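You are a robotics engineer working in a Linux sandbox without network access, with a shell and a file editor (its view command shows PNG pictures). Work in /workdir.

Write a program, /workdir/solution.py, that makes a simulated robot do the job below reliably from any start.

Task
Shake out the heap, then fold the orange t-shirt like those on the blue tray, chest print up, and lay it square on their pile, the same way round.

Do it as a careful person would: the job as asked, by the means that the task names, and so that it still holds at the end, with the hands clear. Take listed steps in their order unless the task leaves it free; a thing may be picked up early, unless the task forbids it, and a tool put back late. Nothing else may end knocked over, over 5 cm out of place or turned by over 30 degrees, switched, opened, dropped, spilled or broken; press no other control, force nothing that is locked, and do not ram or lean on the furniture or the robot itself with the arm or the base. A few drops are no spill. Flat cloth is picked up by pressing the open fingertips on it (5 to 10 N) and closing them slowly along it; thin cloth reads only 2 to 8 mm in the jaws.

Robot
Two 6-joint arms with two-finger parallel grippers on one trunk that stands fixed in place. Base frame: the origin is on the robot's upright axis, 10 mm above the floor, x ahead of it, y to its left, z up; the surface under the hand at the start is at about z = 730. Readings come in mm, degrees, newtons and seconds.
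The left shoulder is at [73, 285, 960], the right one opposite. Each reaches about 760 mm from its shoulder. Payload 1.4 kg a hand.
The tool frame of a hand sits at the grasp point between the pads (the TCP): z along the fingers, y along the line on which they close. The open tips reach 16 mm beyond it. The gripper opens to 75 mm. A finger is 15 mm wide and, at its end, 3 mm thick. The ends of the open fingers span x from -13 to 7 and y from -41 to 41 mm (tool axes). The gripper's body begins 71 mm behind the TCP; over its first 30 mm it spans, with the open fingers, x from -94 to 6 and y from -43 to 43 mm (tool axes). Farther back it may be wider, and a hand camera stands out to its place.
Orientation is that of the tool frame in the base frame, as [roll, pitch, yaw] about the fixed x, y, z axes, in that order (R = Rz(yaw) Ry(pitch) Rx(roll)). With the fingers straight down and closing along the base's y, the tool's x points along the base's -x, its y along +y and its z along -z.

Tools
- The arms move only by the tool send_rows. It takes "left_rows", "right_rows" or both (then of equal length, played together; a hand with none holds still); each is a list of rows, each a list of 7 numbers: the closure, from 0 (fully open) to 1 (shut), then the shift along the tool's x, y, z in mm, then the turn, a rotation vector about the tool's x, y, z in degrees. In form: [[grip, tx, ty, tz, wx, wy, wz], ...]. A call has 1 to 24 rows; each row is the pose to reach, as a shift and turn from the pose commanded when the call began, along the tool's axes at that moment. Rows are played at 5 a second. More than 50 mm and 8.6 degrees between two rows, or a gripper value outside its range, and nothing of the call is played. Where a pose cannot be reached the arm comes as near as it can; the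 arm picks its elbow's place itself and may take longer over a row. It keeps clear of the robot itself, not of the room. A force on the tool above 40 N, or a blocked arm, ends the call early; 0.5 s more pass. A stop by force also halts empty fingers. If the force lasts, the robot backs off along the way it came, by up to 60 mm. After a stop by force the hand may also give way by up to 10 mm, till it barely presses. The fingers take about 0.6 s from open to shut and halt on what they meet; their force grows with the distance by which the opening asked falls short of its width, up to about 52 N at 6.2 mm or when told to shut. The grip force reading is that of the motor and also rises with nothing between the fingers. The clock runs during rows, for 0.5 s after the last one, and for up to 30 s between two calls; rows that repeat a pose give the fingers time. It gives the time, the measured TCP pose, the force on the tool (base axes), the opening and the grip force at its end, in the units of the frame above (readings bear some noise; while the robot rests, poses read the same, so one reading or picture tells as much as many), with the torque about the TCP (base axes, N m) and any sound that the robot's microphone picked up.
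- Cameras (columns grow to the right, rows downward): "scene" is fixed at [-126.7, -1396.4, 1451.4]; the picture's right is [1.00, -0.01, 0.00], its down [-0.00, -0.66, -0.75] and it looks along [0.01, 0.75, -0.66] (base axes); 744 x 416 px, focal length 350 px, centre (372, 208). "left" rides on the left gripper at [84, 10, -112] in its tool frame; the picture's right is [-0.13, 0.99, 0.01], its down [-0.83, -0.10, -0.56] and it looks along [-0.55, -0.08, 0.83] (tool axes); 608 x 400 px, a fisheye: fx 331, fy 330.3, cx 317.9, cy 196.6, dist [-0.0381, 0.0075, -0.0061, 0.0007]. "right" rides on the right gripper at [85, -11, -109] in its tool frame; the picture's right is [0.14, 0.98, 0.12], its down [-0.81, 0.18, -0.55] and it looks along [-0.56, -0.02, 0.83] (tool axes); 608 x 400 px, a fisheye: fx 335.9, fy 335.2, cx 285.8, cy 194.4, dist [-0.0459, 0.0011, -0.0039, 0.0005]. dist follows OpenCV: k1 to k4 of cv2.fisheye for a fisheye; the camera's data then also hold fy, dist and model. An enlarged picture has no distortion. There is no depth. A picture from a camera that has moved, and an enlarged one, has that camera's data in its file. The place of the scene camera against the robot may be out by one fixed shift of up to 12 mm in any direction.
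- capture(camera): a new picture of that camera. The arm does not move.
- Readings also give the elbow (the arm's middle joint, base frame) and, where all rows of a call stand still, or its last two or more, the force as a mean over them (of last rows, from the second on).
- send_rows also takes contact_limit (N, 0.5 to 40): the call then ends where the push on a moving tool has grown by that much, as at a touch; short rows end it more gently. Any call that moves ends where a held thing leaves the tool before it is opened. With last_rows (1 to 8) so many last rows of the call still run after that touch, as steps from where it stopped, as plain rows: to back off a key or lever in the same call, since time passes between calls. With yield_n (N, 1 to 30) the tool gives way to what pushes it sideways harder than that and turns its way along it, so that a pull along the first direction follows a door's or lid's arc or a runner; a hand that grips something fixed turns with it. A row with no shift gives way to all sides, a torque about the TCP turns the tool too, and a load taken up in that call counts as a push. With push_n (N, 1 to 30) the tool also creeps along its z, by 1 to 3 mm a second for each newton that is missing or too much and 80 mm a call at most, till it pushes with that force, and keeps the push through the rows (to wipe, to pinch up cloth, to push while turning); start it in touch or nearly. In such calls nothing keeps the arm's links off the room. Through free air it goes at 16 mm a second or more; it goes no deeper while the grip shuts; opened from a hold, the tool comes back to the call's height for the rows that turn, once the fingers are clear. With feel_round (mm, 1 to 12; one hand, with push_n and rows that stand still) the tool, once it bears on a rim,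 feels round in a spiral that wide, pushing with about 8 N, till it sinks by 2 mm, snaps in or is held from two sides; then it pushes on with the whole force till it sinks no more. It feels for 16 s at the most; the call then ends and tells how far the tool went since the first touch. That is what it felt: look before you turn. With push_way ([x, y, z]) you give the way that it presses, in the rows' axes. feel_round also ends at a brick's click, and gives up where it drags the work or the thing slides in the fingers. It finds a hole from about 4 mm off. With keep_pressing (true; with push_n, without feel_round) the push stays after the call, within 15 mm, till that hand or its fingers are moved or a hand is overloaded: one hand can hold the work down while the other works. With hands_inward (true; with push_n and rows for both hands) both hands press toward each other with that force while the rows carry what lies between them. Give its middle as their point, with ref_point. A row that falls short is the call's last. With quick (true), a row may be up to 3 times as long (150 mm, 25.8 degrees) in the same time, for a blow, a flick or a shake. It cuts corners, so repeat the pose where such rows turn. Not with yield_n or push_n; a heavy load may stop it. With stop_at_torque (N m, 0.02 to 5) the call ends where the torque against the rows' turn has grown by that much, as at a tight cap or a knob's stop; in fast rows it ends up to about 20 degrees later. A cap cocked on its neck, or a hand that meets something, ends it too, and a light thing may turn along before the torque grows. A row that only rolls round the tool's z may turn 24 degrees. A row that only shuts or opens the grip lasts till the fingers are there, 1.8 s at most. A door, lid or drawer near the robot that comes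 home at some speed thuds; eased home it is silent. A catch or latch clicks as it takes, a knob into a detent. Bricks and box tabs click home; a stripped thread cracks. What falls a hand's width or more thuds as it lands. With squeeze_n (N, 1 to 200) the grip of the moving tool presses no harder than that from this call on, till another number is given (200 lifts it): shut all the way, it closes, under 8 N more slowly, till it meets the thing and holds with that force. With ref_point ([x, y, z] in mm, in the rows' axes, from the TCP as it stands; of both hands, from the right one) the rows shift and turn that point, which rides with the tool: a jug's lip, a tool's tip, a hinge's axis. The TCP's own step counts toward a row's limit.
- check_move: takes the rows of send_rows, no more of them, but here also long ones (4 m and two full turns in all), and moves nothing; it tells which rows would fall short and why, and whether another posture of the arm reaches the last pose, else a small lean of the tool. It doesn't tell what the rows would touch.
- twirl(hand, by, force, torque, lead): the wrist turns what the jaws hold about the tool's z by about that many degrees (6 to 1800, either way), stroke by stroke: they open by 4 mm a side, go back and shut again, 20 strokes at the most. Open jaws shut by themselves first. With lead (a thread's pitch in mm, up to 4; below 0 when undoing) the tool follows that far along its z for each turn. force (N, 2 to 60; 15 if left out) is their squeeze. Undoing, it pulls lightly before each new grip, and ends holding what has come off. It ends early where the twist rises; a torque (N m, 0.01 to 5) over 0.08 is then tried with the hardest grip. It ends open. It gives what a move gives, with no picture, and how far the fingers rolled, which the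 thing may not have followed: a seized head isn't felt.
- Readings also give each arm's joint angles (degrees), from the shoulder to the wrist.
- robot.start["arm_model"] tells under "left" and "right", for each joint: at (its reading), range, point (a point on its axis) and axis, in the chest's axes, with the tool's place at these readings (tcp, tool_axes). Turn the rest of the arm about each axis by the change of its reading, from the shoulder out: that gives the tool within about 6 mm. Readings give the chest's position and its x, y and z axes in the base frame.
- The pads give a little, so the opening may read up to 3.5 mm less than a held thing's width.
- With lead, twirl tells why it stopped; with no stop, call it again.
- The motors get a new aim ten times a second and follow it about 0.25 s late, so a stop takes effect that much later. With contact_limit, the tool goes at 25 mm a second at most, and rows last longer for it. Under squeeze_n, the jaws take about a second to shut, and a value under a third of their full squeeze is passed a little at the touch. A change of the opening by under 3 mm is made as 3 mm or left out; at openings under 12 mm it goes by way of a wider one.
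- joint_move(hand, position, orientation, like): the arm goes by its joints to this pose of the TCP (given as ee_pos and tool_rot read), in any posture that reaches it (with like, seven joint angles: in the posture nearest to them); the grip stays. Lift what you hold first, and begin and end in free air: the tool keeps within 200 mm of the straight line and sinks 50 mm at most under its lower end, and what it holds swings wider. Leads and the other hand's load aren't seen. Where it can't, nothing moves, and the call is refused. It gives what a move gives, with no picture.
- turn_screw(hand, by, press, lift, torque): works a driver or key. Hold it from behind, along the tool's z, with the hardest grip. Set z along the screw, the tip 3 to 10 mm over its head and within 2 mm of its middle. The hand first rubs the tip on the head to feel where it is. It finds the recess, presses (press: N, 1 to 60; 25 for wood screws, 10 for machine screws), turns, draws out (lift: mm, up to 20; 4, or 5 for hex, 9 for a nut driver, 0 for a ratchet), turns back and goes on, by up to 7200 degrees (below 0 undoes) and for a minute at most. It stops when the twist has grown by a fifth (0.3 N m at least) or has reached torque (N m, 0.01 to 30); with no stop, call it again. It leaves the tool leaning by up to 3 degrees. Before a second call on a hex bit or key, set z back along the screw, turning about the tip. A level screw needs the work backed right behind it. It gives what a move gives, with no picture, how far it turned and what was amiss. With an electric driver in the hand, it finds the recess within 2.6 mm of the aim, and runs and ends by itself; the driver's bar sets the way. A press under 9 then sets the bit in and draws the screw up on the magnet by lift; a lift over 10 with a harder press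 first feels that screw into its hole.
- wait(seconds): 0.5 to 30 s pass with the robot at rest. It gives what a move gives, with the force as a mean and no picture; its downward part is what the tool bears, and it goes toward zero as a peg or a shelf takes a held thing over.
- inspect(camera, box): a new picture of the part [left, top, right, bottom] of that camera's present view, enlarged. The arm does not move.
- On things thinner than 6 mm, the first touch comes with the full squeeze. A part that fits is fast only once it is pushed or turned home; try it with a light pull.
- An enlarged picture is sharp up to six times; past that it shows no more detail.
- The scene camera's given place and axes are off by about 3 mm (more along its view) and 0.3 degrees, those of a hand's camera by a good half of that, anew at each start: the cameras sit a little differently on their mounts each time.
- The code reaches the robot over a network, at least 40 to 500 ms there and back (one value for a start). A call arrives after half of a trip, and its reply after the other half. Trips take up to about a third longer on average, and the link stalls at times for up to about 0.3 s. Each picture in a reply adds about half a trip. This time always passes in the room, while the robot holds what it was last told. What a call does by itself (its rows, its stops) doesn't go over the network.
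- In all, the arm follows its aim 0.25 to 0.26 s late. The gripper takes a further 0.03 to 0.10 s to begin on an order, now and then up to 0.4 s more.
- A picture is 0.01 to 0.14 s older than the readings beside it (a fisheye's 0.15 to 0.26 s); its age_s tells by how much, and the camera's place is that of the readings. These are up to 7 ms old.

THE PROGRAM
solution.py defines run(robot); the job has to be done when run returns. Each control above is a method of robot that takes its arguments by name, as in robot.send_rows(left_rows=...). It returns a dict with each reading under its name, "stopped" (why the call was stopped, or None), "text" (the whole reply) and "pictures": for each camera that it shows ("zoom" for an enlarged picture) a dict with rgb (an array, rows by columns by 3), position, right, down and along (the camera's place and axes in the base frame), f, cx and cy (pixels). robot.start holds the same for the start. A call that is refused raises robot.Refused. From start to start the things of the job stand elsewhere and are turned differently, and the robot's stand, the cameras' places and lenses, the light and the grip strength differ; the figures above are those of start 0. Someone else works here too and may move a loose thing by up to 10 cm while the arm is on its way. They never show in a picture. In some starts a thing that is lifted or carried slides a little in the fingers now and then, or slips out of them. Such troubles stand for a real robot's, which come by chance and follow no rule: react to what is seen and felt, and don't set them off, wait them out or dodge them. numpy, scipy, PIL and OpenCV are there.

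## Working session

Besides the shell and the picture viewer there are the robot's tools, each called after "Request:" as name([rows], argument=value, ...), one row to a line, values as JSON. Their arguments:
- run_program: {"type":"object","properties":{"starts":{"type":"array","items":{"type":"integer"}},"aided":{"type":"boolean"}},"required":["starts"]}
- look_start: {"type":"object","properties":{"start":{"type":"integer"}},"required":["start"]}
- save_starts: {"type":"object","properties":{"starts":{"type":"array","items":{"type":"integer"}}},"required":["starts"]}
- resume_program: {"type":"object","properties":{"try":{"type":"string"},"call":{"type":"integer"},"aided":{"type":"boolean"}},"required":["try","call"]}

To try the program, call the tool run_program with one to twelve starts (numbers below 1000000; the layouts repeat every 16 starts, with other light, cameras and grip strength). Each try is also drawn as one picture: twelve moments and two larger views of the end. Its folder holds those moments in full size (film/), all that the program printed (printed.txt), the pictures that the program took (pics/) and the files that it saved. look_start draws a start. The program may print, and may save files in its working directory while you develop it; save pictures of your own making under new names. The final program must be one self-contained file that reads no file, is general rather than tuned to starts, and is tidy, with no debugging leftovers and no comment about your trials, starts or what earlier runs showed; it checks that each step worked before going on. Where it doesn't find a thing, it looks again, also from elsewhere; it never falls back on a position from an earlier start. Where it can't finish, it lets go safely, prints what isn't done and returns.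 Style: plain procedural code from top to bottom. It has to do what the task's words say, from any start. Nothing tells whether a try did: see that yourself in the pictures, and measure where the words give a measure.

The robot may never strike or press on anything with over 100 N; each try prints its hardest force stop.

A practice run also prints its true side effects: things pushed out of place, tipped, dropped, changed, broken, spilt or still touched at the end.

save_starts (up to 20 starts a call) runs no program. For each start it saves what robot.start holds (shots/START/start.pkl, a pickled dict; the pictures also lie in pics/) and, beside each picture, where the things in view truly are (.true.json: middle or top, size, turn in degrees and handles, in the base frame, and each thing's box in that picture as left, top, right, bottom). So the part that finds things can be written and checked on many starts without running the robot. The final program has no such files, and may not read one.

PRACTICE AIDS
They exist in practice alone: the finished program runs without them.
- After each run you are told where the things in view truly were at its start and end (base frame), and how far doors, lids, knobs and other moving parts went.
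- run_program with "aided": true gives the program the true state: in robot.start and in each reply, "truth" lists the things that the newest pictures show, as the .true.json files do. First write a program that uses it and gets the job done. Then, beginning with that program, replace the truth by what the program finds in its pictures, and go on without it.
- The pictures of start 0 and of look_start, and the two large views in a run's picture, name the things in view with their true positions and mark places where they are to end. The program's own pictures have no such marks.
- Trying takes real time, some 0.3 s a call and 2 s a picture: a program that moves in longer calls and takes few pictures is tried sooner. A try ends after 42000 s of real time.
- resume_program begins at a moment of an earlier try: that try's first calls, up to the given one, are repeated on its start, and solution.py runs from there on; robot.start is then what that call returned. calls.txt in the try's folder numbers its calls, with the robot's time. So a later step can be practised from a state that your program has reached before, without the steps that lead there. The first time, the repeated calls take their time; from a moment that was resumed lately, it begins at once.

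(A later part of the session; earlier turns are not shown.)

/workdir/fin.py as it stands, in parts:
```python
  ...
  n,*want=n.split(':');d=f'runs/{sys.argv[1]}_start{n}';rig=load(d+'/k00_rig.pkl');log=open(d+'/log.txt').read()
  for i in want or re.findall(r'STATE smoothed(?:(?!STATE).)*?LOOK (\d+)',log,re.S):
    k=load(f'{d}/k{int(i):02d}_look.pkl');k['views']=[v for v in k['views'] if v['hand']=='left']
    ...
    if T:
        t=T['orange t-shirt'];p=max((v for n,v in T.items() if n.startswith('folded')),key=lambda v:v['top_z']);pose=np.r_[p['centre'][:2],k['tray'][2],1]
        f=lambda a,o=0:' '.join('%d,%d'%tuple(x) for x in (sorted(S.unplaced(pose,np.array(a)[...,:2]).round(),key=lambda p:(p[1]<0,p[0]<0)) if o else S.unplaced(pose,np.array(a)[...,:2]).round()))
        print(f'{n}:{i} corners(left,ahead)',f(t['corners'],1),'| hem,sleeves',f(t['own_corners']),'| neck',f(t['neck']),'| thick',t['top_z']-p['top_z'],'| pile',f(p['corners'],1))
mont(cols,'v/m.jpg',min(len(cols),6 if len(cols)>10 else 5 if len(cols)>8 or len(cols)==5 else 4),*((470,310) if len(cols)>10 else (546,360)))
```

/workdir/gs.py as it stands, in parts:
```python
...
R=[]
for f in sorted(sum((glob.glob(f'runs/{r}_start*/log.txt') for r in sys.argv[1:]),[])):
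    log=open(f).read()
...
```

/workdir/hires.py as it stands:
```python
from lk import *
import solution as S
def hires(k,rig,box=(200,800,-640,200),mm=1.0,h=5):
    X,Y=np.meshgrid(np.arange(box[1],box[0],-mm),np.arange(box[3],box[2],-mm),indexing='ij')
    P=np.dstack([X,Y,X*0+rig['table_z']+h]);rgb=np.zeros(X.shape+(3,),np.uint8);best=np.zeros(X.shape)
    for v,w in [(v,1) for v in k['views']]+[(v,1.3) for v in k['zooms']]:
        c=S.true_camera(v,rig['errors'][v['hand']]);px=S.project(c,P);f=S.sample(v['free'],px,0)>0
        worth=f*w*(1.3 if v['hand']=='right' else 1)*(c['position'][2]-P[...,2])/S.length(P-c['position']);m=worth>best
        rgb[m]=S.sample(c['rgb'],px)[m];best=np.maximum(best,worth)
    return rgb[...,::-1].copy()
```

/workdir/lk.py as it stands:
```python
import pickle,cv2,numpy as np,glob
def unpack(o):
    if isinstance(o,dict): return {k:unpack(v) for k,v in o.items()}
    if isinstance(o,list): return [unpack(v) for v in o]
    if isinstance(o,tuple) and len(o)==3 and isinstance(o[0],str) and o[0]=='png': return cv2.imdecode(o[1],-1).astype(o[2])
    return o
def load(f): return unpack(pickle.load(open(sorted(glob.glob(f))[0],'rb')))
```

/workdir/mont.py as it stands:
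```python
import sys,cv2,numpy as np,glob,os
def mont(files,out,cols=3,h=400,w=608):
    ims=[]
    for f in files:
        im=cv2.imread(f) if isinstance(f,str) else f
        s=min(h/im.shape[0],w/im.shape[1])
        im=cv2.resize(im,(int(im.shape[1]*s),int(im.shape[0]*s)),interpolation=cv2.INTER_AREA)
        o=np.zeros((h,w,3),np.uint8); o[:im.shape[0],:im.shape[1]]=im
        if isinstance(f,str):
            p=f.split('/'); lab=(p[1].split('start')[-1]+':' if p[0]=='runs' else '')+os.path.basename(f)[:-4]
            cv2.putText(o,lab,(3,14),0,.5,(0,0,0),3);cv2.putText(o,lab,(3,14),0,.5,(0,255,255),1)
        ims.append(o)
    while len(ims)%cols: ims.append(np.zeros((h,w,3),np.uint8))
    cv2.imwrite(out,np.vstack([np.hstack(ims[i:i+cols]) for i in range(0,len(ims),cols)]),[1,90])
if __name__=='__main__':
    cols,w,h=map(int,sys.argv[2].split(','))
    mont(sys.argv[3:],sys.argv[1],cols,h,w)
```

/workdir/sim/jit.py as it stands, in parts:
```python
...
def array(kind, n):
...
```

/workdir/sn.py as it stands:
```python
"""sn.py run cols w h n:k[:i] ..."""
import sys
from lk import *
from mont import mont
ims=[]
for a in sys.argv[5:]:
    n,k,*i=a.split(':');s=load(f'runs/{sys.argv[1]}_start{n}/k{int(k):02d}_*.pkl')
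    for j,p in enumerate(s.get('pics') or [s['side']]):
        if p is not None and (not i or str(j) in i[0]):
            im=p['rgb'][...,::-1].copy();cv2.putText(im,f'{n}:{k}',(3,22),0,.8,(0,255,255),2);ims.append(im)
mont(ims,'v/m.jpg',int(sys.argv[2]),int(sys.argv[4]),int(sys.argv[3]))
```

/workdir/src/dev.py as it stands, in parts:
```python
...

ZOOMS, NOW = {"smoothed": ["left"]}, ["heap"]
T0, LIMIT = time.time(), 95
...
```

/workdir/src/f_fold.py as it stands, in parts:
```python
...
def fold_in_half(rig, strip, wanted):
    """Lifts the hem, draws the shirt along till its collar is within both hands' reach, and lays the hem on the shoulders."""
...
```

```bash
cd /workdir; export OMP_NUM_THREADS=1; python sn.py 021 3 480 330 4:1 4:2 4:3; wc sim/*.py; cat sim/cloth.py; head -c 1500 sim/jit.py
```

```text
  315  2122 15885 sim/bot.py
    2     9   130 sim/cat.py
  462  3690 20793 sim/cloth.py
    9    37   888 sim/dry.py
   34    86  2238 sim/f1.py
   38    94  2530 sim/f2.py
   40    74  2077 sim/g1.py
    9    23   522 sim/g2.py
  370  1819 15116 sim/jit.py
   31    70  1401 sim/l1.py
   40    99  2135 sim/m1.py
   19    38   862 sim/t1.py
   17    36   668 sim/t2.py
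   14    30   624 sim/t3.py
   18    32   826 sim/tj.py
   20    34  1144 sim/u1.py
   23    44  1151 sim/u2.py
 1461  8337 68990 total
import os, numpy as np, cv2
from scipy.spatial import Delaunay
from jit import array, kernel, inline
env = lambda k, d: float(os.environ.get(k, d))
STEP, DT, SUB, THICK = env('STEP', 20), env('DT', 0.0005), int(env('SUB', 4)), env('THICK', 3.5)
MARG, REC, EXC, VM, HOR = env('MARG', 1.2), env('REC', .3), env('EXC', .1), env('VM', 1), env('HOR', 1)
FRAME = DT * SUB


def make_mesh():
    half = np.array([[68, 0], [84, 26], [186, 72], [350, 193], [263, 302], [213, 285], [200, 480], [200, 665]], float)
    def line(p, closed_end=False):
        return np.vstack([np.linspace(a, b, max(1, round(np.linalg.norm(b - a) / STEP)) + 1)[:-1] for a, b in zip(p, p[1:])])
    side = np.vstack([line(half), half[-1:]])
    iscuff = np.array([abs(np.linalg.norm(p - half[3]) + np.linalg.norm(p - half[4]) - np.linalg.norm(half[3] - half[4])) < 1e-6 and min(np.linalg.norm(p - half[3]), np.linalg.norm(p - half[4])) > 1 for p in side])
    hem = line(np.array([half[-1], half[-1] * [-1, 1]]))[1:]
    pts, tris, panel, seam = [], [], [], {}
    for sign, depth in ((1, 75), (-1, 14)):
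        t = np.linspace(0, np.pi, 200)
        c = np.c_[-68 * np.cos(t), depth * np.sin(t) ** 1.2]
        s = np.r_[0, np.cumsum(np.linalg.norm(np.diff(c, axis=0), axis=1))]
        q = np.linspace(0, s[-1], round(s[-1] / STEP) + 1)[1:-1]
        rim = np.vstack([side, hem, side[::-1] * [-1, 1], np.c_[np.interp(q, s, c[:, 0]), np.interp(q, s, c[:, 1])]])
        sewn = np.r_[~iscuff, np.zeros(len(hem), bool), ~iscuff[::-1], np.zeros(len(q), bool)]
        inside = lambda P: np.array([cv2.pointPolygonTest(rim.astype(np.float32), tuple(map(float, p)), True) for p in P])
        g = np.array([[(i + j % 2 / 2 + (sign < 0) * .5) * STEP, (j + (sign < 0) / 3) * STEP * .866] for i in range(-25, 25) for j in range(50)])
        p = np.vstack([rim, g[inside(g) > .5 * STEP]])
        for it in range(8):
            T = Delaunay(p).simplices
            T = T[inside(p[T].mean(1)) > 1]
            if it < 7:
                acc, cnt = np.zeros_like(p), np.zeros(len(p))
                for k in range(3):
                    np.add.at(acc, T[:, k], p[T].mean(1)); np.add.at(cnt, T[:, k], 1)
                p[len(rim):] = (acc / cnt[:, None])[len(rim):]
        a, b = p[T[:, 1]] - p[T[:, 0]], p[T[:, 2]] - p[T[:, 0]]
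        flip = (a[:, 0] * b[:, 1] - a[:, 1] * b[:, 0]) * sign > 0
        T[flip] = T[flip, ::-1]
        ids = []
        for i, x in enumerate(p):
            key = tuple(np.round(x, 2))
            shared = i < len(rim) and sewn[i]
            if shared and key in seam:
                ids.append(seam[key]); continue
            ids.append(len(pts)); pts.append([*x, 0 if shared else sign])
            if shared:
                seam[key] = ids[-1]
        tris.append(np.array(ids)[T]); panel += [sign] * len(T)
    return np.array(pts), np.vstack(tris), np.array(panel)


UV, TRI, PANEL = make_mesh()          # u to the right seen from the front, v down, side
FLAT = np.c_[UV[:, 0], -UV[:, 1], UV[:, 2] * THICK / 2]
ed = {}
for t, (a, b, c) in enumerate(TRI):
    for i, j, k in ((a, b, c), (b, c, a), (c, a, b)):
        ed.setdefault((min(i, j), max(i, j)), []).append((t, k))
used, col = [set() for _ in UV], {}
for e in ed:
    col[e] = min(set(range(30)) - used[e[0]] - used[e[1]]); used[e[0]].add(col[e]); used[e[1]].add(col[e])
EDGE = np.array(sorted(ed, key=lambda e: (col[e], e)))
HINGE = np.array([[*e, ed[e][0][1], ed[e][1][1]] for e in map(tuple, EDGE) if len(ed[e]) == 2 and PANEL[ed[e][0][0]] == PANEL[ed[e][1][0]]])
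NV, NT, NE, NH = len(UV), len(TRI), len(EDGE), len(HINGE)
area = lambda a, b, c: np.linalg.norm(np.cross(FLAT[b] - FLAT[a], FLAT[c] - FLAT[a]), axis=1) / 2
VAREA = area(*TRI.T).sum() / NV
MASS = 0.24 / NV
P, P0, V, ACC, PLANE, NRM = (array('v', NV) for _ in range(6))
REST, INV, PLD, PMU = array('v', FLAT), array('f', np.ones(NV)), array('f', NV), array('f', NV)
EA, EB, EL = array('i', EDGE[:, 0]), array('i', EDGE[:, 1]), array('f', np.linalg.norm(FLAT[EDGE[:, 0]] - FLAT[EDGE[:, 1]], axis=1))
TA, TB, TC = (array('i', TRI[:, k]) for k in range(3))
HI, HK = array('i', HINGE), array('f', NH)
MV = array('v', UV * [1, 1, 100]); MT = array('v', np.c_[UV[TRI, :2].mean(1), PANEL * 100]); ME = array('v', np.c_[UV[EDGE, :2].mean(1), np.sign(UV[EDGE, 2].sum(1)) * 100])
PAR = array('f', 16)      # 0 drag, 1 damp, 2 cloth mu, 3 horizon, 4 compression
MEANV, CNT = array('v', 2), array('i', 16)   # 0 vt, 1 ee, 2 contacts, 3 gripped, 4 boxes
LO, HIGH = array('v', NE), array('v', NE)
CAP, MAXC = 512, 150000
CELL, CELLN = array('i', 8192 * CAP), array('i', 8192)
VT, EE, CI = array('i', 4 * MAXC), array('i', 4 * MAXC), array('i', 8 * MAXC)
VTW, EEW = array('f', MAXC), array('f', MAXC)
CN, CW, CM, CH = array('v', 2 * MAXC), array('v', 2 * MAXC), array('v', 2 * MAXC), array('f', 2 * MAXC)
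GI, GV, GF = array('i', 400), array('v', 400), array('v', 400)
BOX = array('v', 40)


def material(bend=env('BEND', 17), drag=env('DRAG', 0.6), damp=env('DAMP', 0.3), mu=env('MU', 0.45)):
    l2 = ((FLAT[HINGE[:, 0]] - FLAT[HINGE[:, 1]]) ** 2).sum(1)
    HK[:] = 9810 * bend ** 3 / VAREA * np.minimum(l2 / (area(*HINGE[:, :3].T) + area(*HINGE[:, [0, 1, 3]].T)), 1.6)
    PAR[0], PAR[1], PAR[2], PAR[4] = drag * 1e-3, damp, mu, env('SQUASH', 0.01)


material()
GRAV, EX, EY, EZ = (0., 0., -9810., 0.), (1., 0., 0., 0.), (0., 1., 0., 0.), (0., 0., 1., 0.)


@kernel
def forces():
    for i in range(NV):
        NRM[i] = 0.0
        P0[i] = P[i] + V[i] * 0.0025
    for t in range(NT):
        a = TA[t]; b = TB[t]; c = TC[t]
        n = cross(P[b] - P[a], P[c] - P[a]) * Z(MT[t])
        NRM[a] += n; NRM[b] += n; NRM[c] += n
    for i in range(NV):
        n = NRM[i]; n = n * rsqrt(dot(n, n) + 1.0); v = V[i]
        s = dot(n, v)
        ACC[i] = GRAV - n * (s * abs(s) * PAR[0]) - v * PAR[1]
    for t in range(NH):
        i = t * 4
        a = HI[i]; b = HI[i + 1]; c = HI[i + 2]; d = HI[i + 3]
        p = P0[a]; e = P0[b] - p; u = P0[c] - p; v = P0[d] - p
        n = cross(e, u); m = cross(v, e)
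        ie = rsqrt(dot(e, e) + 1.0); i1 = rsqrt(dot(n, n) + 1.0); i2 = rsqrt(dot(m, m) + 1.0)
        s = dot(n, v) * rcp(ie) * i1 * i2
        s = s * rsqrt(max(0.5 + 0.5 * dot(n, m) * i1 * i2, 0.002))
        s = s * (1.0 + 0.09 * s * s) * HK[t] * rcp(ie)
        n = n * (s * i1 * min(i1, 1.6 / STEP / STEP)); m = m * (s * i2 * min(i2, 1.6 / STEP / STEP))
        p = (n * dot(u, e) + m * dot(v, e)) * (ie * ie)
        ACC[c] -= n; ACC[d] -= m; ACC[b] += p; ACC[a] += n + m - p
    for i in range(NV):
        best = 1e9; p = P[i]
        for t in range(CNT[4]):
            a = t * 5
            e = p - BOX[a]
            e = BOX[a + 1] * X(e) + BOX[a + 2] * Y(e) + e * EZ
            u = e - max(min(e, BOX[a + 3]), -BOX[a + 3]) + EZ * 0.001
            s = sqrt(dot(u, u))
            if s - X(BOX[a + 4]) < best:
                best = s - X(BOX[a + 4])
                n = (EX * dot(u, BOX[a + 1]) + EY * dot(u, BOX[a + 2]) + u * EZ) / s
                m = Y(BOX[a + 4])
        PLANE[i] = n; PLD[i] = dot(n, p) - best + THICK / 2; PMU[i] = m


@kernel
def substep():
    for i in range(NV):
        p = P[i]; P0[i] = p
        P[i] = p + (V[i] + ACC[i] * DT) * DT
    for i in range(NE):
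        a = EA[i]; b = EB[i]
        p = P[a]; q = P[b]; r = q - p
        s = 1.0 - EL[i] * rsqrt(dot(r, r) + 0.01)
        r = r * max(s * 0.6, s * PAR[4])
        P[a] = p + r; P[b] = q - r
    for i in range(CNT[3]):
        a = GI[i]; p = P0[a] + GV[i]
        GF[i] += P[a] - p
        P[a] = p
    for i in range(CNT[2]):
        k = i * 4
        a = CI[k]; b = CI[k + 1]; c = CI[k + 2]; d = CI[k + 3]
        w = CW[i]; n = CN[i]; wb = Y(w); wc = Z(w); wd = W(w)
        p = P[a]; q = P[b]; pc = P[c]; pd = P[d]
        r = (q - p) * wb + (pc - p) * wc + (pd - p) * wd
        s = dot(r, n)
        if s < CH[i]:
            o = P0[a]
            r = r - ((P0[b] - o) * wb + (P0[c] - o) * wc + (P0[d] - o) * wd)
            o = dot(r, n)
            s = max(min(CH[i] - s, REC - o), 0.0)
            r = r - n * o
            r = n * s - r * min(PAR[2] * s * rsqrt(dot(r, r) + 1e-12), 1.0)
            w = CM[i]
            P[a] = p + r * X(w); P[b] = q + r * Y(w); P[c] = pc + r * Z(w); P[d] = pd + r * W(w)
    for i in range(NV):
        p = P[i]; n = PLANE[i]; r = p - P0[i]
        o = dot(r, n)
        s = max(min(PLD[i] - dot(n, p), 0.2 - o), 0.0) * INV[i]
        r = r - n * o
        p = p + n * s - r * min(PMU[i] * s * rsqrt(dot(r, r) + 1e-12), 1.0)
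        P[i] = p; V[i] = (p - P0[i]) * (1.0 / DT)


@inline
def near_vt():
    o = P[b]; e1 = P[c] - o; e2 = P[d] - o; r = P[a] - o
    aa = dot(e1, e1); ab = dot(e1, e2); bb = dot(e2, e2); d1 = dot(e1, r); d2 = dot(e2, r)
    o = rcp(aa * bb - ab * ab + 0.01)
    s = (bb * d1 - ab * d2) * o; t = (aa * d2 - ab * d1) * o
    if s + t > 1.0:
        t = min(max((d2 - d1 - ab + aa) * rcp(aa + bb - ab - ab + 0.01), 0.0), 1.0); s = 1.0 - t
    elif min(s, t) < 0.0:
        s = min(max(d1 * rcp(aa), 0.0), 1.0); t = min(max(d2 * rcp(bb), 0.0), 1.0)
        if s * d1 > t * d2:
            t = 0.0
        else:
            s = 0.0
    r = r - e1 * s - e2 * t
    w = vec(1.0, s + t - 1.0, -s, -t)


@inline
def near_ee():
    e1 = P[b] - P[a]; e2 = P[d] - P[c]; r = P[a] - P[c]
    aa = dot(e1, e1); ab = dot(e1, e2); bb = dot(e2, e2); d1 = dot(e1, r); d2 = dot(e2, r)
    o = rcp(aa * bb - ab * ab + 1.0)
    s = (ab * d2 - bb * d1) * o; t = (aa * d2 - ab * d1) * o
    off = max(abs(s - 0.5), abs(t - 0.5))
    s = min(max(s, 0.0), 1.0)
    t = min(max((ab * s + d2) * rcp(bb), 0.0), 1.0)
    s = min(max((ab * t - d1) * rcp(aa), 0.0), 1.0)
    r = r + e1 * s - e2 * t
    w = vec(1.0 - s, s, t - 1.0, -t)


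@inline
def closing():
    dist = sqrt(dot(r, r) + 1e-6)
    rv = V[a] * X(w) + V[b] * Y(w) + V[c] * Z(w) + V[d] * W(w)
    wait = (dist - (THICK + MARG)) * rcp(sqrt(dot(rv, rv)) * 1.2 + PAR[5])


@inline
def add_contact():
    r = r / dist
    if dist + min(dot(rv, r), 0.0) * (1.5 * FRAME) < THICK + MARG:
        o = REST[a] * X(w) + REST[b] * Y(w) + REST[c] * Z(w) + REST[d] * W(w)
        CH[n] = min(0.9 * sqrt(dot(o, o)), THICK)
        o = w * vec(INV[a], INV[b], INV[c], INV[d])
        CM[n] = o * rcp(max(dot(o, w), 0.35)); CW[n] = w; CN[n] = r
        k = n * 4
        CI[k] = a; CI[k + 1] = b; CI[k + 2] = c; CI[k + 3] = d
        n += 1


@kernel
def narrow():
    n = 0
    for i in range(CNT[1]):
        if EEW[i] < PAR[6]:
            k = i * 4
            a = EE[k]; b = EE[k + 1]; c = EE[k + 2]; d = EE[k + 3]
            near_ee(); closing()
            EEW[i] = wait + PAR[6] - FRAME
            if off < 0.52:
                add_contact()
    for i in range(CNT[0]):
        if VTW[i] < PAR[6]:
            k = i * 4
            a = VT[k]; b = VT[k + 1]; c = VT[k + 2]; d = VT[k + 3]
            near_vt(); closing()
            VTW[i] = wait + PAR[6] - FRAME
            add_contact()
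    CNT[2] = n


@inline
def cells():
    o = floor(lo * (1 / 30.0)); x0 = int(X(o)); y0 = int(Y(o)); z0 = int(Z(o))
    o = floor(hi * (1 / 30.0)) + 1.0; x1 = int(X(o)); y1 = int(Y(o)); z1 = int(Z(o))


HASH, SHIFT = (1., 29., 797., 0.), (0., 0., 8., 0.)


@kernel
def broad():
    pad = THICK / 2 + MARG / 2 + PAR[5] * PAR[3] * 0.5
    for i in range(NV):
        P0[i] = P[i] + max(min((V[i] - MEANV[0]) * PAR[3], 30.0), -30.0)
    for i in range(8192):
        CELLN[i] = 0
    for i in range(NT):
        a = TA[i]; b = TB[i]; c = TC[i]
        lo = min(min(min(P[a], P[b]), P[c]), min(min(P0[a], P0[b]), P0[c])) - pad - pad + SHIFT
        hi = max(max(max(P[a], P[b]), P[c]), max(max(P0[a], P0[b]), P0[c])) + pad + pad + SHIFT
        LO[i] = lo; HIGH[i] = hi
        cells()
        for z in range(z0, z1):
            for y in range(y0, y1):
                for x in range(x0, x1):
                    h = (x + y * 29 + z * 797) & 8191
                    if CELLN[h] < CAP:
                        CELL[h * CAP + CELLN[h]] = i; CELLN[h] += 1
    n = 0
    for a in range(NV):
        lo = min(P[a], P0[a]) + SHIFT; hi = max(P[a], P0[a]) + SHIFT
        cells()
        for z in range(z0, z1):
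            for y in range(y0, y1):
                for x in range(x0, x1):
                    h = x + y * 29 + z * 797; hf = float(h); h = h & 8191
                    for k in range(h * CAP, h * CAP + CELLN[h]):
                        j = CELL[k]
                        o = max(lo, LO[j])
                        if signs(min(hi, HIGH[j]) - o) == 0 and dot(floor(o * (1 / 30.0)), HASH) == hf:
                            o = MV[a] - MT[j]; b = TA[j]; c = TB[j]; d = TC[j]
                            if dot(o, o) > STEP * STEP * 1.5 * EXC and a != b and a != c and a != d and n < MAXC:
                                near_vt(); closing()
                                if wait < PAR[3]:
                                    VTW[n] = wait; j = n * 4; n += 1
                                    VT[j] = a; VT[j + 1] = b; VT[j + 2] = c; VT[j + 3] = d
    CNT[0] = n; n = 0
    for i in range(8192):
        CELLN[i] = 0
    for i in range(NE):
        a = EA[i]; b = EB[i]
        lo = min(min(P[a], P[b]), min(P0[a], P0[b])) - pad + SHIFT
        hi = max(max(P[a], P[b]), max(P0[a], P0[b])) + pad + SHIFT
        LO[i] = lo; HIGH[i] = hi; me = ME[i]
        cells()
        m = 0
        for z in range(z0, z1):
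            for y in range(y0, y1):
                for x in range(x0, x1):
                    h = x + y * 29 + z * 797; hf = float(h); h = h & 8191
                    for k in range(h * CAP, h * CAP + CELLN[h]):
                        j = CELL[k]
                        o = max(lo, LO[j]); r = me - ME[j]
                        CI[m] = j
                        m -= (signs(min(min(min(hi, HIGH[j]) - o, 0.5 - abs(dot(floor(o * (1 / 30.0)), HASH) - hf)), dot(r, r) - STEP * STEP * 2.0 * EXC)) - 1) >> 8
                    if CELLN[h] < CAP:
                        CELL[h * CAP + CELLN[h]] = i; CELLN[h] += 1
        for k in range(m):
            j = CI[k]; c = EA[j]; d = EB[j]
            if a != c and a != d and b != c and b != d and n < MAXC - 1:
                near_ee(); closing()
                EEW[n] = wait; j = n * 4
                EE[j] = a; EE[j + 1] = b; EE[j + 2] = c; EE[j + 3] = d
                n += signs(wait - PAR[3]) & 1
    CNT[1] = n


@kernel
def crossings():
    n = 0
    for j in range(NT):
        LO[j] = min(min(P[TA[j]], P[TB[j]]), P[TC[j]]); HIGH[j] = max(max(P[TA[j]], P[TB[j]]), P[TC[j]])
    for i in range(NE):
        a = EA[i]; e = EB[i]
        lo = min(P[a], P[e]); hi = max(P[a], P[e]); r = P[e] - P[a]
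        for j in range(NT):
            if signs(min(hi, HIGH[j]) - max(lo, LO[j])) & 7 == 0:
                b = TA[j]; c = TB[j]; d = TC[j]
                if a != b and a != c and a != d and e != b and e != c and e != d:
                    e1 = P[c] - P[b]; e2 = P[d] - P[b]; o = P[a] - P[b]
                    h = cross(r, e2); q = cross(o, e1); f = 1.0 / (dot(e1, h) + 1e-9)
                    u = dot(o, h) * f; v = dot(r, q) * f; t = dot(e2, q) * f
                    if min(min(u, v), t) > 0.0 and max(u + v, t) < 1.0 and n < 1000:
                        CI[n] = a; n += 1
    return n


def boxes(items):
    for k, (c, half, yaw, r, mu) in enumerate(items):
        cs, sn = np.cos(np.radians(yaw)), np.sin(np.radians(yaw))
        BOX[5 * k:5 * k + 5, :3] = [c, [cs, -sn, 0], [sn, cs, 0], np.array(half) - r, [r, mu, 0]]
    CNT[4] = len(items)


def frame():
    if PAR[6] >= PAR[3] - 1e-5:
        MEANV[0] = V.mean(0)
        fast = np.abs(V - MEANV[0]).max()
        assert fast < 1e5
        PAR[3], PAR[5] = (0.012 * HOR, 150 * VM) if fast > 300 else (0.024 * HOR, 60 * VM)
        PAR[6] = 0
        broad()
    PAR[6] += FRAME
    narrow(); forces()
    substep(); substep(); substep(); substep()


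def set_state(p):
    P[:, :3] = p; V[:] = 0; INV[:] = 1; CNT[3] = 0; PAR[6] = 9


# ---------------------------------------------------------------- drawing
RP, RT, RA, RB = array('v', 6000), array('i', 36000), array('v', 6000), array('v', 6000)
RZ, RI, OA, OB, RS = array('f', 1000000), array('i', 1000000), array('v', 1000000), array('v', 1000000), array('i', 4)


@kernel
def raster():
    for i in range(RS[0] * RS[1]):
        RZ[i] = 1e9; RI[i] = -1
    size = vec(float(RS[0]), float(RS[1]), 0.0, 0.0)
    for t in range(RS[2]):
        a = RT[t * 3]; b = RT[t * 3 + 1]; c = RT[t * 3 + 2]
        p = RP[a]; e = RP[b] - p; f = RP[c] - p
        lo = min(min(p, RP[b]), RP[c]); hi = max(max(p, RP[b]), RP[c])
        det = X(e) * Y(f) - Y(e) * X(f)
        if abs(det) < 0.001 or Z(lo) < 5.0 or X(hi - lo) > 500.0 or Y(hi - lo) > 500.0:
            continue
        back = signs(det) & 1
        det = 1.0 / det; lo = max(lo, 0.0); hi = min(hi + 1.0, size)
        for y in range(int(Y(lo)), int(Y(hi))):
            dy = float(y) - Y(p)
            for x in range(int(X(lo)), int(X(hi))):
                dx = float(x) - X(p)
                u = (dx * Y(f) - dy * X(f)) * det; v = (dy * X(e) - dx * Y(e)) * det
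                if min(min(u, v), 1.0 - u - v) > -0.0001:
                    z = Z(p + e * u + f * v); i = y * RS[0] + x
                    if z < RZ[i]:
                        RZ[i] = z; RI[i] = t * 2 + back
                        OA[i] = RA[a] * (1.0 - u - v) + RA[b] * u + RA[c] * v
                        OB[i] = RB[a] * (1.0 - u - v) + RB[b] * u + RB[c] * v


def make_texture():
    tex = np.zeros((3, 700, 760, 3), np.uint8); tex[:] = (205, 100, 50)
    for k in (0, 1):
        for s in (1, -1):
            for l in ([[186, 72], [172, 140], [176, 220], [213, 285]], [[332, 180], [244, 294]], [[0, 642], [200, 642]],
                      [[92 * np.cos(t), 26 + (80, 18)[k] * np.sin(t)] for t in np.linspace(0, 1.6, 10)]):
                cv2.polylines(tex[k], [(np.array(l) * [s, 1] + [380, 10]).astype(np.int32)], False, (165, 85, 60), 4)
    for word, w, v0, v1, th in (('CORVELANE', 155, 175, 210, 9), ('STORES', 84, 218, 234, 4)):
        im = np.zeros((100, 600), np.uint8); cv2.putText(im, word, (10, 75), 0, 2, 255, th + 2)
        x, y, ww, hh = cv2.boundingRect(im)
        a = cv2.resize(im[y:y + hh, x:x + ww], (w, v1 - v0), interpolation=cv2.INTER_AREA)[..., None] / 255
        part = tex[0, v0 + 10:v1 + 10, 380 - w // 2:380 - w // 2 + w]
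        part[:] = part * (1 - a) + a * np.array([80, 55, 90])
    tex[2] = (35, 70, 140)
    return tex


TEX = make_texture()


def normals(p, tri, sign):
    n = np.cross(p[tri[:, 1]] - p[tri[:, 0]], p[tri[:, 2]] - p[tri[:, 0]]) * sign[:, None]
    out = np.stack([np.bincount(tri.ravel(), np.repeat(n[:, k], 3), len(p)) for k in range(3)], 1)
    return out / (np.linalg.norm(out, axis=1, keepdims=True) + 1e-9)


def scan(px, tri, w, h):
    RP[:len(px), :3] = px; RT[:tri.size] = tri.ravel(); RS[:3] = w, h, len(tri)
    raster()
    return np.flatnonzero(RI[:w * h] >= 0)


def draw(proj, w, h, extra=None, p=None):
    """proj: points -> (column, row, depth)."""
    p, tri, uv, kind = P[:, :3].astype(float) if p is None else p, TRI, UV[:, :2], PANEL
    if extra is not None:
        p, tri, uv, kind = np.vstack([p, extra[0]]), np.vstack([tri, extra[1] + NV]), np.vstack([uv, extra[2]]), np.r_[kind, extra[3]]
    k = scan(np.c_[(p[:, 0] + 500) / 4, (p[:, 1] + 600) / 4, 2000 - p[:, 2]], tri, 280, 400)
    H = np.zeros(400 * 280, np.float32); H[k] = np.clip(2000 - RZ[k], 0, 120)
    H = cv2.GaussianBlur(H.reshape(400, 280), (0, 0), 2)
    RA[:len(p)] = np.c_[uv, p[:, :2]]; RB[:len(p)] = np.c_[normals(p, tri, np.sign(kind)), p[:, 2]]
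    k = scan(proj(p), tri, w, h)
    a, b, t = OA[k], OB[k], RI[k]
    kd = kind[t >> 1]
    layer = np.where(kd == 3, 2, np.where((kd == 1) & (t & 1 == 1) | (kd == 2), 0, 1))
    c = TEX[layer, np.clip(a[:, 1] + 10.5, 0, 699).astype(int), np.clip(a[:, 0] + 380.5, 0, 759).astype(int)]
    ao = np.clip(H[np.clip((a[:, 3] + 602) / 4, 0, 399).astype(int), np.clip((a[:, 2] + 502) / 4, 0, 279).astype(int)] - b[:, 3], 0, 12)
    light = (0.5 + 0.5 * np.abs(b[:, :3] @ [0.25, -0.3, 0.92])) * (1 - ao / 24)
    im = np.empty((h * w, 3), np.uint8); im[:] = (115, 120, 135)
    im[k] = c * light[:, None]
    return im.reshape(h, w, 3)


def top(mm=2.0, extra=None, p=None, w=450, h=400):
    return draw(lambda p: np.c_[(450 - p[:, 1]) / mm, (450 - p[:, 0]) / mm, 2000 - p[:, 2]], w, h, extra, p)[..., ::-1].copy()


def side(az=-50, el=25, mm=2.8, extra=None, p=None, w=450, h=400, at=(0, 0, 300)):
    az, el = np.radians([az, el])
    back = np.array([np.cos(az) * np.cos(el), np.sin(az) * np.cos(el), np.sin(el)])
    right = np.array([-np.sin(az), np.cos(az), 0]); down = np.cross(right, back)
    return draw(lambda p: np.c_[w / 2 + (p - at) @ right / mm, h / 2 + (p - at) @ down / mm, 3000 - p @ back], w, h, extra, p)[..., ::-1].copy()
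"""Tiny compiler: a Python subset -> x86-64 (EVEX xmm).  Types: int and vec4 (scalars are broadcast)."""
import ast, ctypes, inspect, mmap, struct, textwrap, collections
import numpy as np

SIZE = 160 << 20
BUF = mmap.mmap(-1, SIZE, flags=mmap.MAP_PRIVATE | mmap.MAP_ANONYMOUS)
BASE = ctypes.addressof(ctypes.c_char.from_buffer(BUF))
CODE = mmap.mmap(-1, 4 << 20, flags=mmap.MAP_PRIVATE | mmap.MAP_ANONYMOUS, prot=7)
CBASE = ctypes.addressof(ctypes.c_char.from_buffer(CODE))
top, ctop, KINDS, CONST = [4096], [0], {}, {}


def alloc(n):
    o = top[0]
    top[0] += (n + 63) // 64 * 64 + (64 if n > 1024 else 0)
    assert top[0] < SIZE
    return o


def array(kind, n):
    data = None
    if not np.isscalar(n):
        data = np.asarray(n)
        if kind != 'v':
            data = data.ravel()
        n = len(data)
    o = alloc(n * (16 if kind == 'v' else 4))
    a = np.frombuffer(BUF, np.int32 if kind == 'i' else np.float32, n * (4 if kind == 'v' else 1), o)
    if kind == 'v':
        a = a.reshape(n, 4)
    if data is not None:
        if kind == 'v':
            a[:, :data.shape[1]] = data
        else:
            a[:] = data
    KINDS[id(a)] = (kind, o, a)
    return a


def const(*v):
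    v = tuple(v * 4 if len(v) == 1 else v)
    if v not in CONST:
        CONST[v] = alloc(16)
        BUF[CONST[v]:CONST[v] + 16] = struct.pack('4f', *v) if v[0] != 'abs' else struct.pack('4I', *[0x7fffffff] * 4)
    return ('m', None, 1, CONST[v])


def inline(f):
    f.tree = ast.parse(tex
```

View /workdir/v/m.jpg

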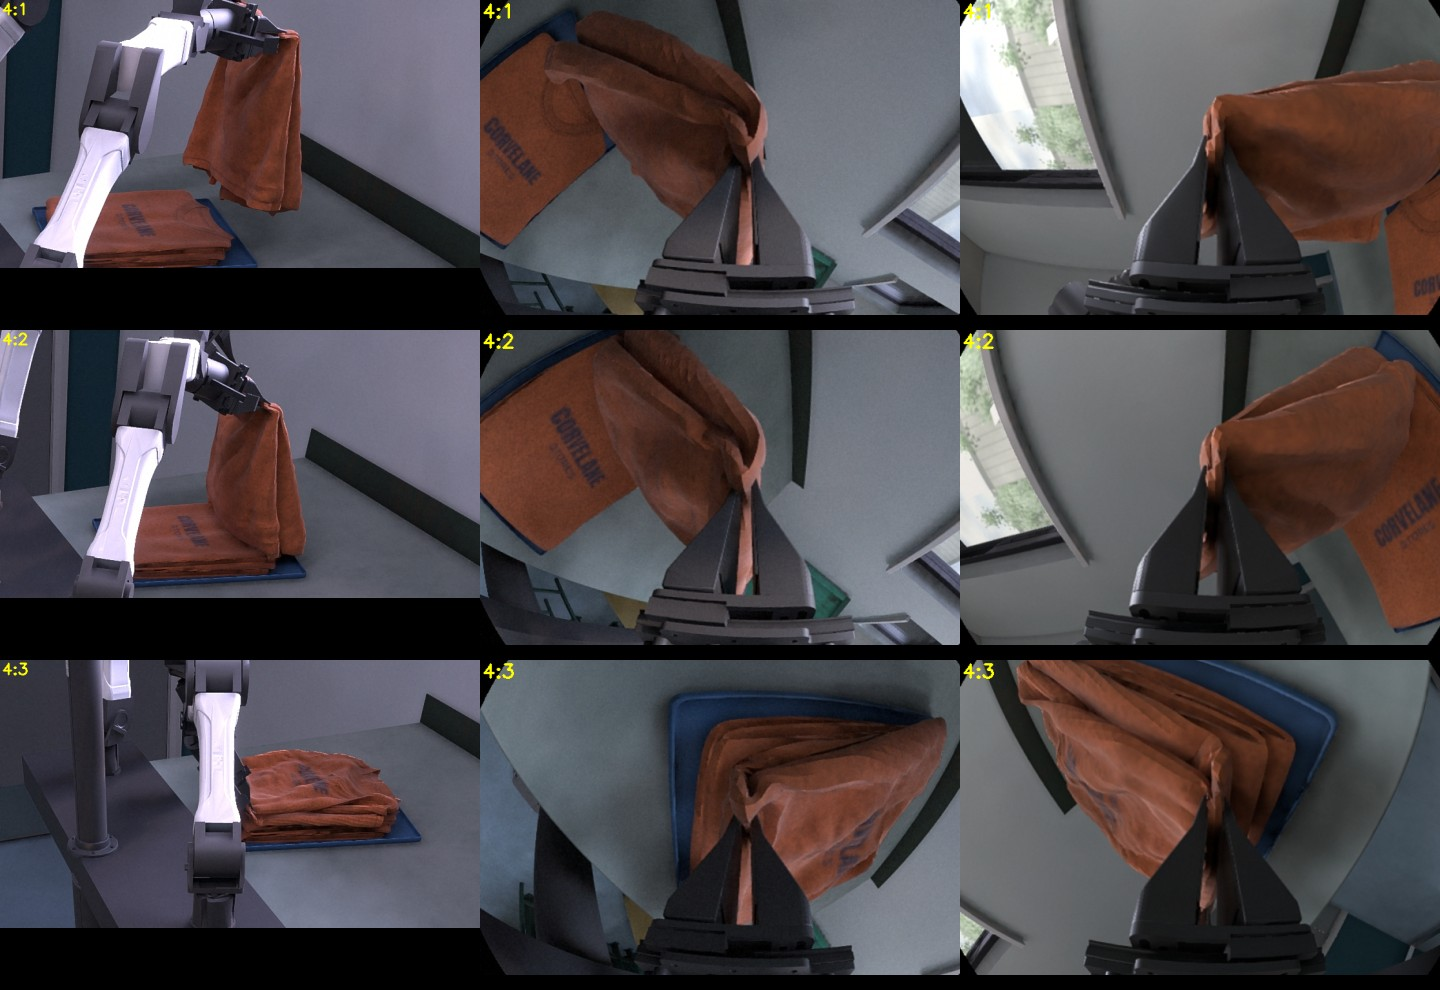

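```bash
cd /workdir; cat > hem.py <<'E'
"""hem.py RUNs: true hem corners and sleeve tips at each folded state, across/down from the neck"""
import sys,re,glob,pickle,numpy as np
for r in sys.argv[1:]:
  for d in sorted(glob.glob(f'runs/{r}_start*')):
    try: log=open(d+'/log.txt').read()
    except: continue
    for s in log.split('STATE ')[1:]:
        st=s.split()[0];k=re.search(r'LOOK (\d+)',s)
        if st not in('strip','packet','laid','smoothed') or not k:continue
        T=pickle.load(open(f'{d}/k{int(k[1]):02d}_look.pkl','rb'))['truth'];t=T['orange t-shirt']
        c=np.array(t['corners'])[:,:2];n=np.array(t['neck'])[:2];o=np.array(t['own_corners'])
        m=re.search(r'NEAT \[([^\]]*)\] (\d+) (\d+)',s)
        if m:
            p=np.array(m[1].split(),float);a=np.radians(p[2]);u=np.array([np.cos(a),np.sin(a)]);n0=p[:2]
        else:
            i=np.argsort(np.linalg.norm(c-n,axis=1));u=c[i[2:]].mean(0)-n;u/=np.linalg.norm(u);n0=n
        v=np.array([-u[1],u[0]]);f=lambda p:'%4d,%3d'%((p[:2]-n0)@v,(p[:2]-n0)@u)
        print(d[5:].replace('_start',':'),k[1],st[:6].ljust(6),'hem',f(o[0]),f(o[1]),'slv',f(o[2]),f(o[3]),'neck',f(n),m[2]+'x'+m[3] if m else '','top',t['top_z'])
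E
python hem.py 020 023 026 027
```

```text
020:4 2 packet hem   18, 33  -64, 36 slv   80,137  -59,129 neck   10, 11 340x264 top 778.0
023:4 2 strip  hem   13,668  -40,660 slv   78,138  -68,140 neck    3, 13 668x260 top 766.0
023:4 3 strip  hem   28,677  -45,664 slv   76,138  -62,136 neck    5, 13 665x259 top 766.0
023:4 5 packet hem   16, -1  -61,  0 slv   81,174  -54,163 neck   13, 46 345x266 top 772.0
026:0 19 strip  hem   18,663  -25,650 slv   85,132  -84,142 neck   17, 10 663x250 top 760.0
026:0 20 strip  hem   39,673  -23,649 slv   83,133  -78,138 neck   15, 11 663x248 top 759.0
026:0 21 packet hem   19,  0  -47, 14 slv   86,137  -77,138 neck   17, 14 327x261 top 785.0
026:0 22 packet hem   18,  0  -48, 13 slv   86,135  -77,137 neck   16, 14 326x260 top 785.0
026:10 26 strip  hem   25,662  -14,649 slv   87,125  -75,131 neck    8, 13 669x253 top 783.0
026:10 27 strip  hem   37,672  -11,648 slv   88,124  -67,128 neck   10, 14 667x255 top 785.0
026:10 28 packet hem   19,  4  -21,  9 slv   92,141  -64,139 neck   19, 29 335x257 top 801.0
026:10 29 packet hem   19,  4  -21,  9 slv   92,141  -64,140 neck   19, 30 336x255 top 801.0
026:11 24 strip  hem   12,666  -15,656 slv   93,124  -87,146 neck    4,  9 668x248 top 769.0
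026:11 25 strip  hem   10,669  -18,654 slv   91,122  -83,139 neck    4,  8 657x247 top 769.0
026:11 26 packet hem  -18,  4  -41,  6 slv  100,126  -78,137 neck   13, 11 321x258 top 779.0
026:11 27 packet hem  -18,  4  -41,  6 slv  100,126  -78,137 neck   13, 11 322x259 top 779.0
026:11 28 laid   hem  -86,  5   63, 34 slv  -65, 96   62,108 neck    0,  0  top 819.0
026:8 13 strip  hem   29,667  -41,661 slv   85,135  -75,134 neck   -2, 12 665x263 top 766.0
026:8 14 strip  hem   34,669  -40,658 slv   83,135  -73,130 neck   -1, 11 657x260 top 766.0
026:8 15 packet hem    2, 13  -54,  8 slv   84,136  -71,128 neck    0, 10 332x265 top 777.0
026:8 16 packet hem    1, 13  -54,  8 slv   84,136  -71,128 neck    0, 10 332x265 top 777.0
026:8 17 laid   hem  -72, 13   52, 20 slv  -74,124   54,106 neck    0,  0  top 826.0
026:8 18 smooth hem  -74, 11   55, 19 slv  -77,122   56,103 neck    0,  0  top 807.0
027:12 11 strip  hem   39,670  -22,649 slv   82,121  -60,143 neck    9, 18 667x258 top 782.0
027:12 12 strip  hem   45,679  -27,652 slv   84,120  -49,148 neck    9, 17 666x256 top 785.0
027:12 13 packet hem   18, -3  -50,  8 slv   85,141  -50,152 neck   15, 35 341x256 top 798.0
027:12 14 packet hem   18, -3  -50,  8 slv   85,141  -50,152 neck   15, 35 341x256 top 798.0
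027:12 15 laid   hem  -79,-15   51, 12 slv  -73,107   38,110 neck    0,  0  top 854.0
027:14 7 strip  hem   48,666  -31,641 slv   75,124  -75,141 neck   16, 12 669x257 top 784.0
027:14 8 strip  hem   46,670  -34,642 slv   75,123  -73,141 neck   13, 12 664x257 top 781.0
027:14 9 packet hem   42, -2  -50, 12 slv   78,149  -74,161 neck   19, 39 340x264 top 796.0
027:14 10 packet hem   41, -2  -51, 13 slv   79,149  -74,162 neck   18, 39 339x264 top 796.0
027:14 11 laid   hem  -99,-18   85,  4 slv  -57,100   59,113 neck    0,  0  top 847.0
027:14 12 smooth hem  -99,-20   85,  0 slv  -59, 98   61,111 neck    0,  0  top 838.0
027:2 11 strip  hem   50,632  -27,641 slv   70,121  -57,132 neck    3, 11 664x257 top 771.0
027:2 12 strip  hem   71,637  -33,640 slv   70,119  -49,127 neck    5,  9 656x259 top 771.0
027:2 13 packet hem   37,  9  -98, 62 slv   77,117  -40,123 neck   15, 11 329x270 top 789.0
027:2 14 packet hem   37, 10  -98, 63 slv   76,117  -40,123 neck   15, 11 325x272 top 789.0
027:2 15 laid   hem  -79, 40  141, 80 slv    6, 94   39,127 neck    0,  0  top 829.0
027:2 16 smooth hem  -81, 33  155, 85 slv    6, 88   39,118 neck    0,  0  top 813.0
027:3 11 strip  hem   23,669  -30,660 slv   79,125  -40,136 neck   10,  9 673x258 top 764.0
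027:3 12 strip  hem   29,670  -28,657 slv   80,123  -30,129 neck   11,  8 666x258 top 764.0
027:3 13 packet hem   14,  5  -38, 15 slv   88,128  -22,132 neck   22, 13 328x274 top 778.0
027:3 14 packet hem   10,  6  -41, 17 slv   86,127  -23,133 neck   19, 14 328x272 top 778.0
027:3 15 laid   hem -109,  9   85, 17 slv  -47,109    8,108 neck    0,  0  top 814.0
027:3 16 smooth hem -109,  5   88, 15 slv  -48,105   10,103 neck    0,  0  top 802.0
027:6 13 strip  hem   39,666  -22,653 slv   73,118  -47,143 neck    5,  8 669x254 top 792.0
```

```bash
cd /workdir; cat > hem2.py <<'E'
import sys,re,glob,pickle,numpy as np
np.set_printoptions(precision=0,suppress=True,linewidth=200)
for r in sys.argv[1:]:
  for d in sorted(glob.glob(f'runs/{r}_start*')):
    try: log=open(d+'/log.txt').read()
    except: continue
    for s in log.split('STATE ')[1:]:
        m=re.search(r'PLAN fold_in_half[^\[]*'+r'\[([^\]]*)\] ?'*4,s)
        if not m:continue
        k=int(re.search(r'LOOK (\d+)',s)[1])
        try:a,b=[pickle.load(open(sorted(glob.glob(f'{d}/k*_look.pkl'))[[int(f.split('/k')[1][:2]) for f in sorted(glob.glob(f'{d}/k*_look.pkl'))].index(k)+i],'rb'))['truth']['orange t-shirt'] for i in(0,1)]
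        except Exception as e:continue
        g,_,e,_=[np.array(x.split(),float).reshape(2,3)[:,:2] for x in m.groups()]
        n=re.search(r'NEAT \[([^\]]*)\] (\d+) (\d+)',s);p=np.array(n[1].split(),float);u=np.array([np.cos(np.radians(p[2])),np.sin(np.radians(p[2]))])
        f=lambda q:(np.array(q)[...,:2]-p[:2])@u
        rel=f(e).mean()+45;w=re.search(r'PILE [^\]]*\] \((?:np.float64\()?([\d.]+)',log)
        print(d[5:],'h%.0f'%p[2],'L',n[2],'want',w and w[1][:3],'neck0 %.0f'%f(a['neck']),'hem0',f(a['own_corners'][:2]),'grip %.0f'%f(g).mean(),'| release %.0f'%rel,'neck-rel %.0f'%(f(b['neck'])-rel),'hem-rel',f(b['own_corners'][:2])-rel,'fold-neck %.0f'%(np.sort(f(b['corners']))[2:].mean()-f(b['neck'])))
E
python hem2.py 023 026 027
```

```text
023_start4 h80 L 665 want 342 neck0 13 hem0 [678. 665.] grip 627 | release 261 neck-rel -12 hem-rel [-61. -61.] fold-neck 293
026_start0 h86 L 663 want 338 neck0 11 hem0 [673. 649.] grip 625 | release 208 neck-rel -35 hem-rel [-49. -37.] fold-neck 312
026_start10 h82 L 667 want 340 neck0 15 hem0 [673. 649.] grip 629 | release 278 neck-rel -20 hem-rel [-45. -41.] fold-neck 302
026_start11 h83 L 657 want 338 neck0 8 hem0 [670. 654.] grip 619 | release 268 neck-rel -43 hem-rel [-51. -50.] fold-neck 306
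026_start8 h85 L 657 want 343 neck0 11 hem0 [669. 659.] grip 619 | release 222 neck-rel -65 hem-rel [-62. -66.] fold-neck 316
027_start12 h81 L 666 want 339 neck0 17 hem0 [679. 652.] grip 628 | release 263 neck-rel -20 hem-rel [-59. -47.] fold-neck 297
027_start14 h82 L 664 want 339 neck0 12 hem0 [670. 642.] grip 626 | release 292 neck-rel -20 hem-rel [-61. -50.] fold-neck 293
027_start2 h82 L 656 want 341 neck0 10 hem0 [638. 640.] grip 618 | release 232 neck-rel -52 hem-rel [-54.  -0.] fold-neck 308
027_start3 h88 L 666 want 343 neck0 9 hem0 [671. 658.] grip 628 | release 220 neck-rel -37 hem-rel [-45. -34.] fold-neck 303
```

```bash
cd /workdir; cat >> hem2.py <<'E'
        v=np.array([-u[1],u[0]]);h=lambda q:(np.array(q)[...,:2]-p[:2])@v
        o=lambda c:np.array(sorted(np.c_[h(c),f(c)-f(c).mean()].tolist(),key=lambda q:(q[1]>0,q[0])))[:,0]
        print('      across: neck %.0f>%.0f'%(h(a['neck']),h(b['neck'])),'hem',h(a['own_corners'][:2]),h(b['own_corners'][:2]),'grips',h(g),h(e),'corners',o(a['corners']),o(b['corners']),m[2],'|',m[4])
E
python hem2.py 023 026 027 | grep across; grep -A4 "PLAN fold_in_half" runs/027_start3/log.txt | cut -c1-220; cat vw.py | head -30
```

```text
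      across: neck 5>21 hem [ 28. -46.] [ 26. -52.] grips [ 103. -111.] [ 103. -111.] corners [-122.  117. -134.  128.] [-125.  119. -132.  126.] -8.9 28.3 -7.  -1.4 34.7 -6.9 | -11.7  14.8 -50.    1.4  24.2 -14.7
      across: neck 16>29 hem [ 40. -23.] [ 31. -36.] grips [  94. -102.] [  94. -101.] corners [-118.  120. -122.  123.] [-112.  142. -113.  129.] -5.8 36.1 -7.1  9.4 38.4 -6.9 |  -7.2  25.7 -52.    7.9  25.8 -18.2
      across: neck 10>34 hem [ 38. -11.] [34. -7.] grips [ 88. -99.] [ 88. -99.] corners [-115.  121. -111.  110.] [ -95.  144. -118.  143.] -9.2 36.8 -7.1  5.4 32.  -6.9 | -11.3  25.5 -50.7   4.4  21.3 -16.1
      across: neck 4>31 hem [ 11. -18.] [ -2. -25.] grips [ 80. -98.] [ 80. -98.] corners [-119.  119. -113.  111.] [ -98.  147. -115.  130.] -6.9 33.3 -7.1  4.3 28.8 -6.9 |  -9.1  22.2 -50.4   4.   19.9 -16.9
      across: neck -2>10 hem [ 34. -41.] [ 11. -45.] grips [  94. -100.] [  94. -100.] corners [-120.  132. -115.  110.] [-119.  144. -115.  142.] -5.1 31.8 -7.1  5.6 34.9 -6.9 |  -6.8  21.  -49.    5.8  24.6 -18. 
      across: neck 10>21 hem [ 45. -28.] [ 25. -44.] grips [  94. -103.] [  94. -103.] corners [-120.  118. -121.  116.] [-126.  109. -125.  131.] -9.3 31.  -7.1  2.7 30.7 -6.9 | -14.   15.3 -53.3   2.5  20.9 -16.2
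      across: neck 13>32 hem [ 47. -34.] [ 57. -36.] grips [  91. -100.] [  91. -100.] corners [-120.  114. -124.  123.] [-121.  121. -129.  130.] -8.6 31.7 -7.1  2.  29.4 -6.9 | -11.7  18.6 -50.1   2.3  20.5 -16.4
      across: neck 6>32 hem [ 71. -34.] [ 54. -82.] grips [  96. -111.] [  96. -111.] corners [-123.  124. -133.  115.] [ -98.  151. -105.  150.] -9.8 30.2 -7.1  2.1 36.2 -6.9 | -13.4  13.8 -55.2   2.5  25.  -16.6
      across: neck 12>36 hem [ 30. -28.] [ 28. -25.] grips [  99. -108.] [  99. -107.] corners [-122.  127. -122.  129.] [-109.  153. -103.  156.] -3.3 36.2 -7.1  7.6 42.4 -6.9 |  -3.2  28.8 -53.4   5.5  30.3 -22.7
PLAN fold_in_half 26 5.0 4 121 [361.7  72.4 731.2 568.1  63.6 731.2] [-3.3 36.2 -7.1  7.6 42.4 -6.9] [ 342.5 -380.2  759.2  548.9 -389.   759.2] [ -3.2  28.8 -53.4   5.5  30.3 -22.7]
[413.1 +4.1 w2/3018] send_rows n10 Q  l: [373.3  93.7 916. ] F[-0.1  1.1  2. ] g53.8/0.1 r: [543.5  56.3 908.2] F[-5.3 -3.9 -1. ] g54.3/0.1
[421.1 +8.0 w99/3117] send_rows n13 Q  l: [362.7  83.6 746.1] F[-0.4  2.7  8.7] g7.5/5.6 r: [569.2  68.1 747.4] F[-0.9  0.1  6.9] g2.3/9.8
[426.9 +5.8 w81/3198] send_rows n24 Q  l: [ 345.2 -361.9  815.3] F[-3.7  7.1  0.8] g35.9/0.1 r: [ 545.  -388.8  816.2] F[-3.2 -0.8 -0.9] g36.4/0.1
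[427.9 +1.0 w4/3202] send_rows n2 Q  l: [ 334.7 -338.   947.1] F[-2.6  5.1 -0.4] g35.9/0.1 r: [ 540.  -387.3  935.2] F[-1.7 -0.4 -1.3] g36.4/0.0
"""vw.py run starts cols mm [k numbers]: looks of real runs from above, with true corners and the pinches that followed"""
import sys,re
from hires import *
from mont import mont
run,starts,cols,mm=sys.argv[1],sys.argv[2].split(','),int(sys.argv[3]),float(sys.argv[4]);want=sys.argv[5:]
box=eval(S.os.environ.get('BOX','(150,820,-680,260)'));ims=[]
px=lambda p:(int((box[3]-p[1])/mm),int((box[1]-p[0])/mm))
for n in starts:
    d=f'runs/{run}_start{n}';rig=load(d+'/k00_rig.pkl');log=open(d+'/log.txt').read()
    for f in sorted(glob.glob(d+'/k*_look.pkl')):
        i=int(re.search(r'/k(\d+)',f)[1])
        if want and str(i) not in want and f'{n}:{i}' not in want:continue
        k=load(f);im=hires(k,rig,box,mm/2,float(S.os.environ.get('H',5)));im=cv2.resize(im,None,fx=.5,fy=.5,interpolation=cv2.INTER_AREA)
        t=k['truth'].get('orange t-shirt')
        if t and 'own_corners' in t:
            for p,c in zip(t['own_corners']+[t['neck']],[(0,0,255),(0,255,255),(0,255,0),(255,255,0),(255,0,255)]):cv2.circle(im,px(p),4,c,1)
        m=re.search(rf'LOOK {i}\n(?:(?!LOOK).)*?PLAN (\w+)[^\[]*\[([^\]]*)\]',log,re.S)
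        if m:
            for p in np.array(m[2].split(),float).reshape(-1,3):cv2.drawMarker(im,px(p),(255,255,255),0,9,1)
        cv2.putText(im,f'{n}:{i} {m[1] if m else ""}',(3,12),0,.45,(0,255,255),1);ims.append(im)
mont(ims,'v/m.jpg',cols,*ims[0].shape[:2])
```

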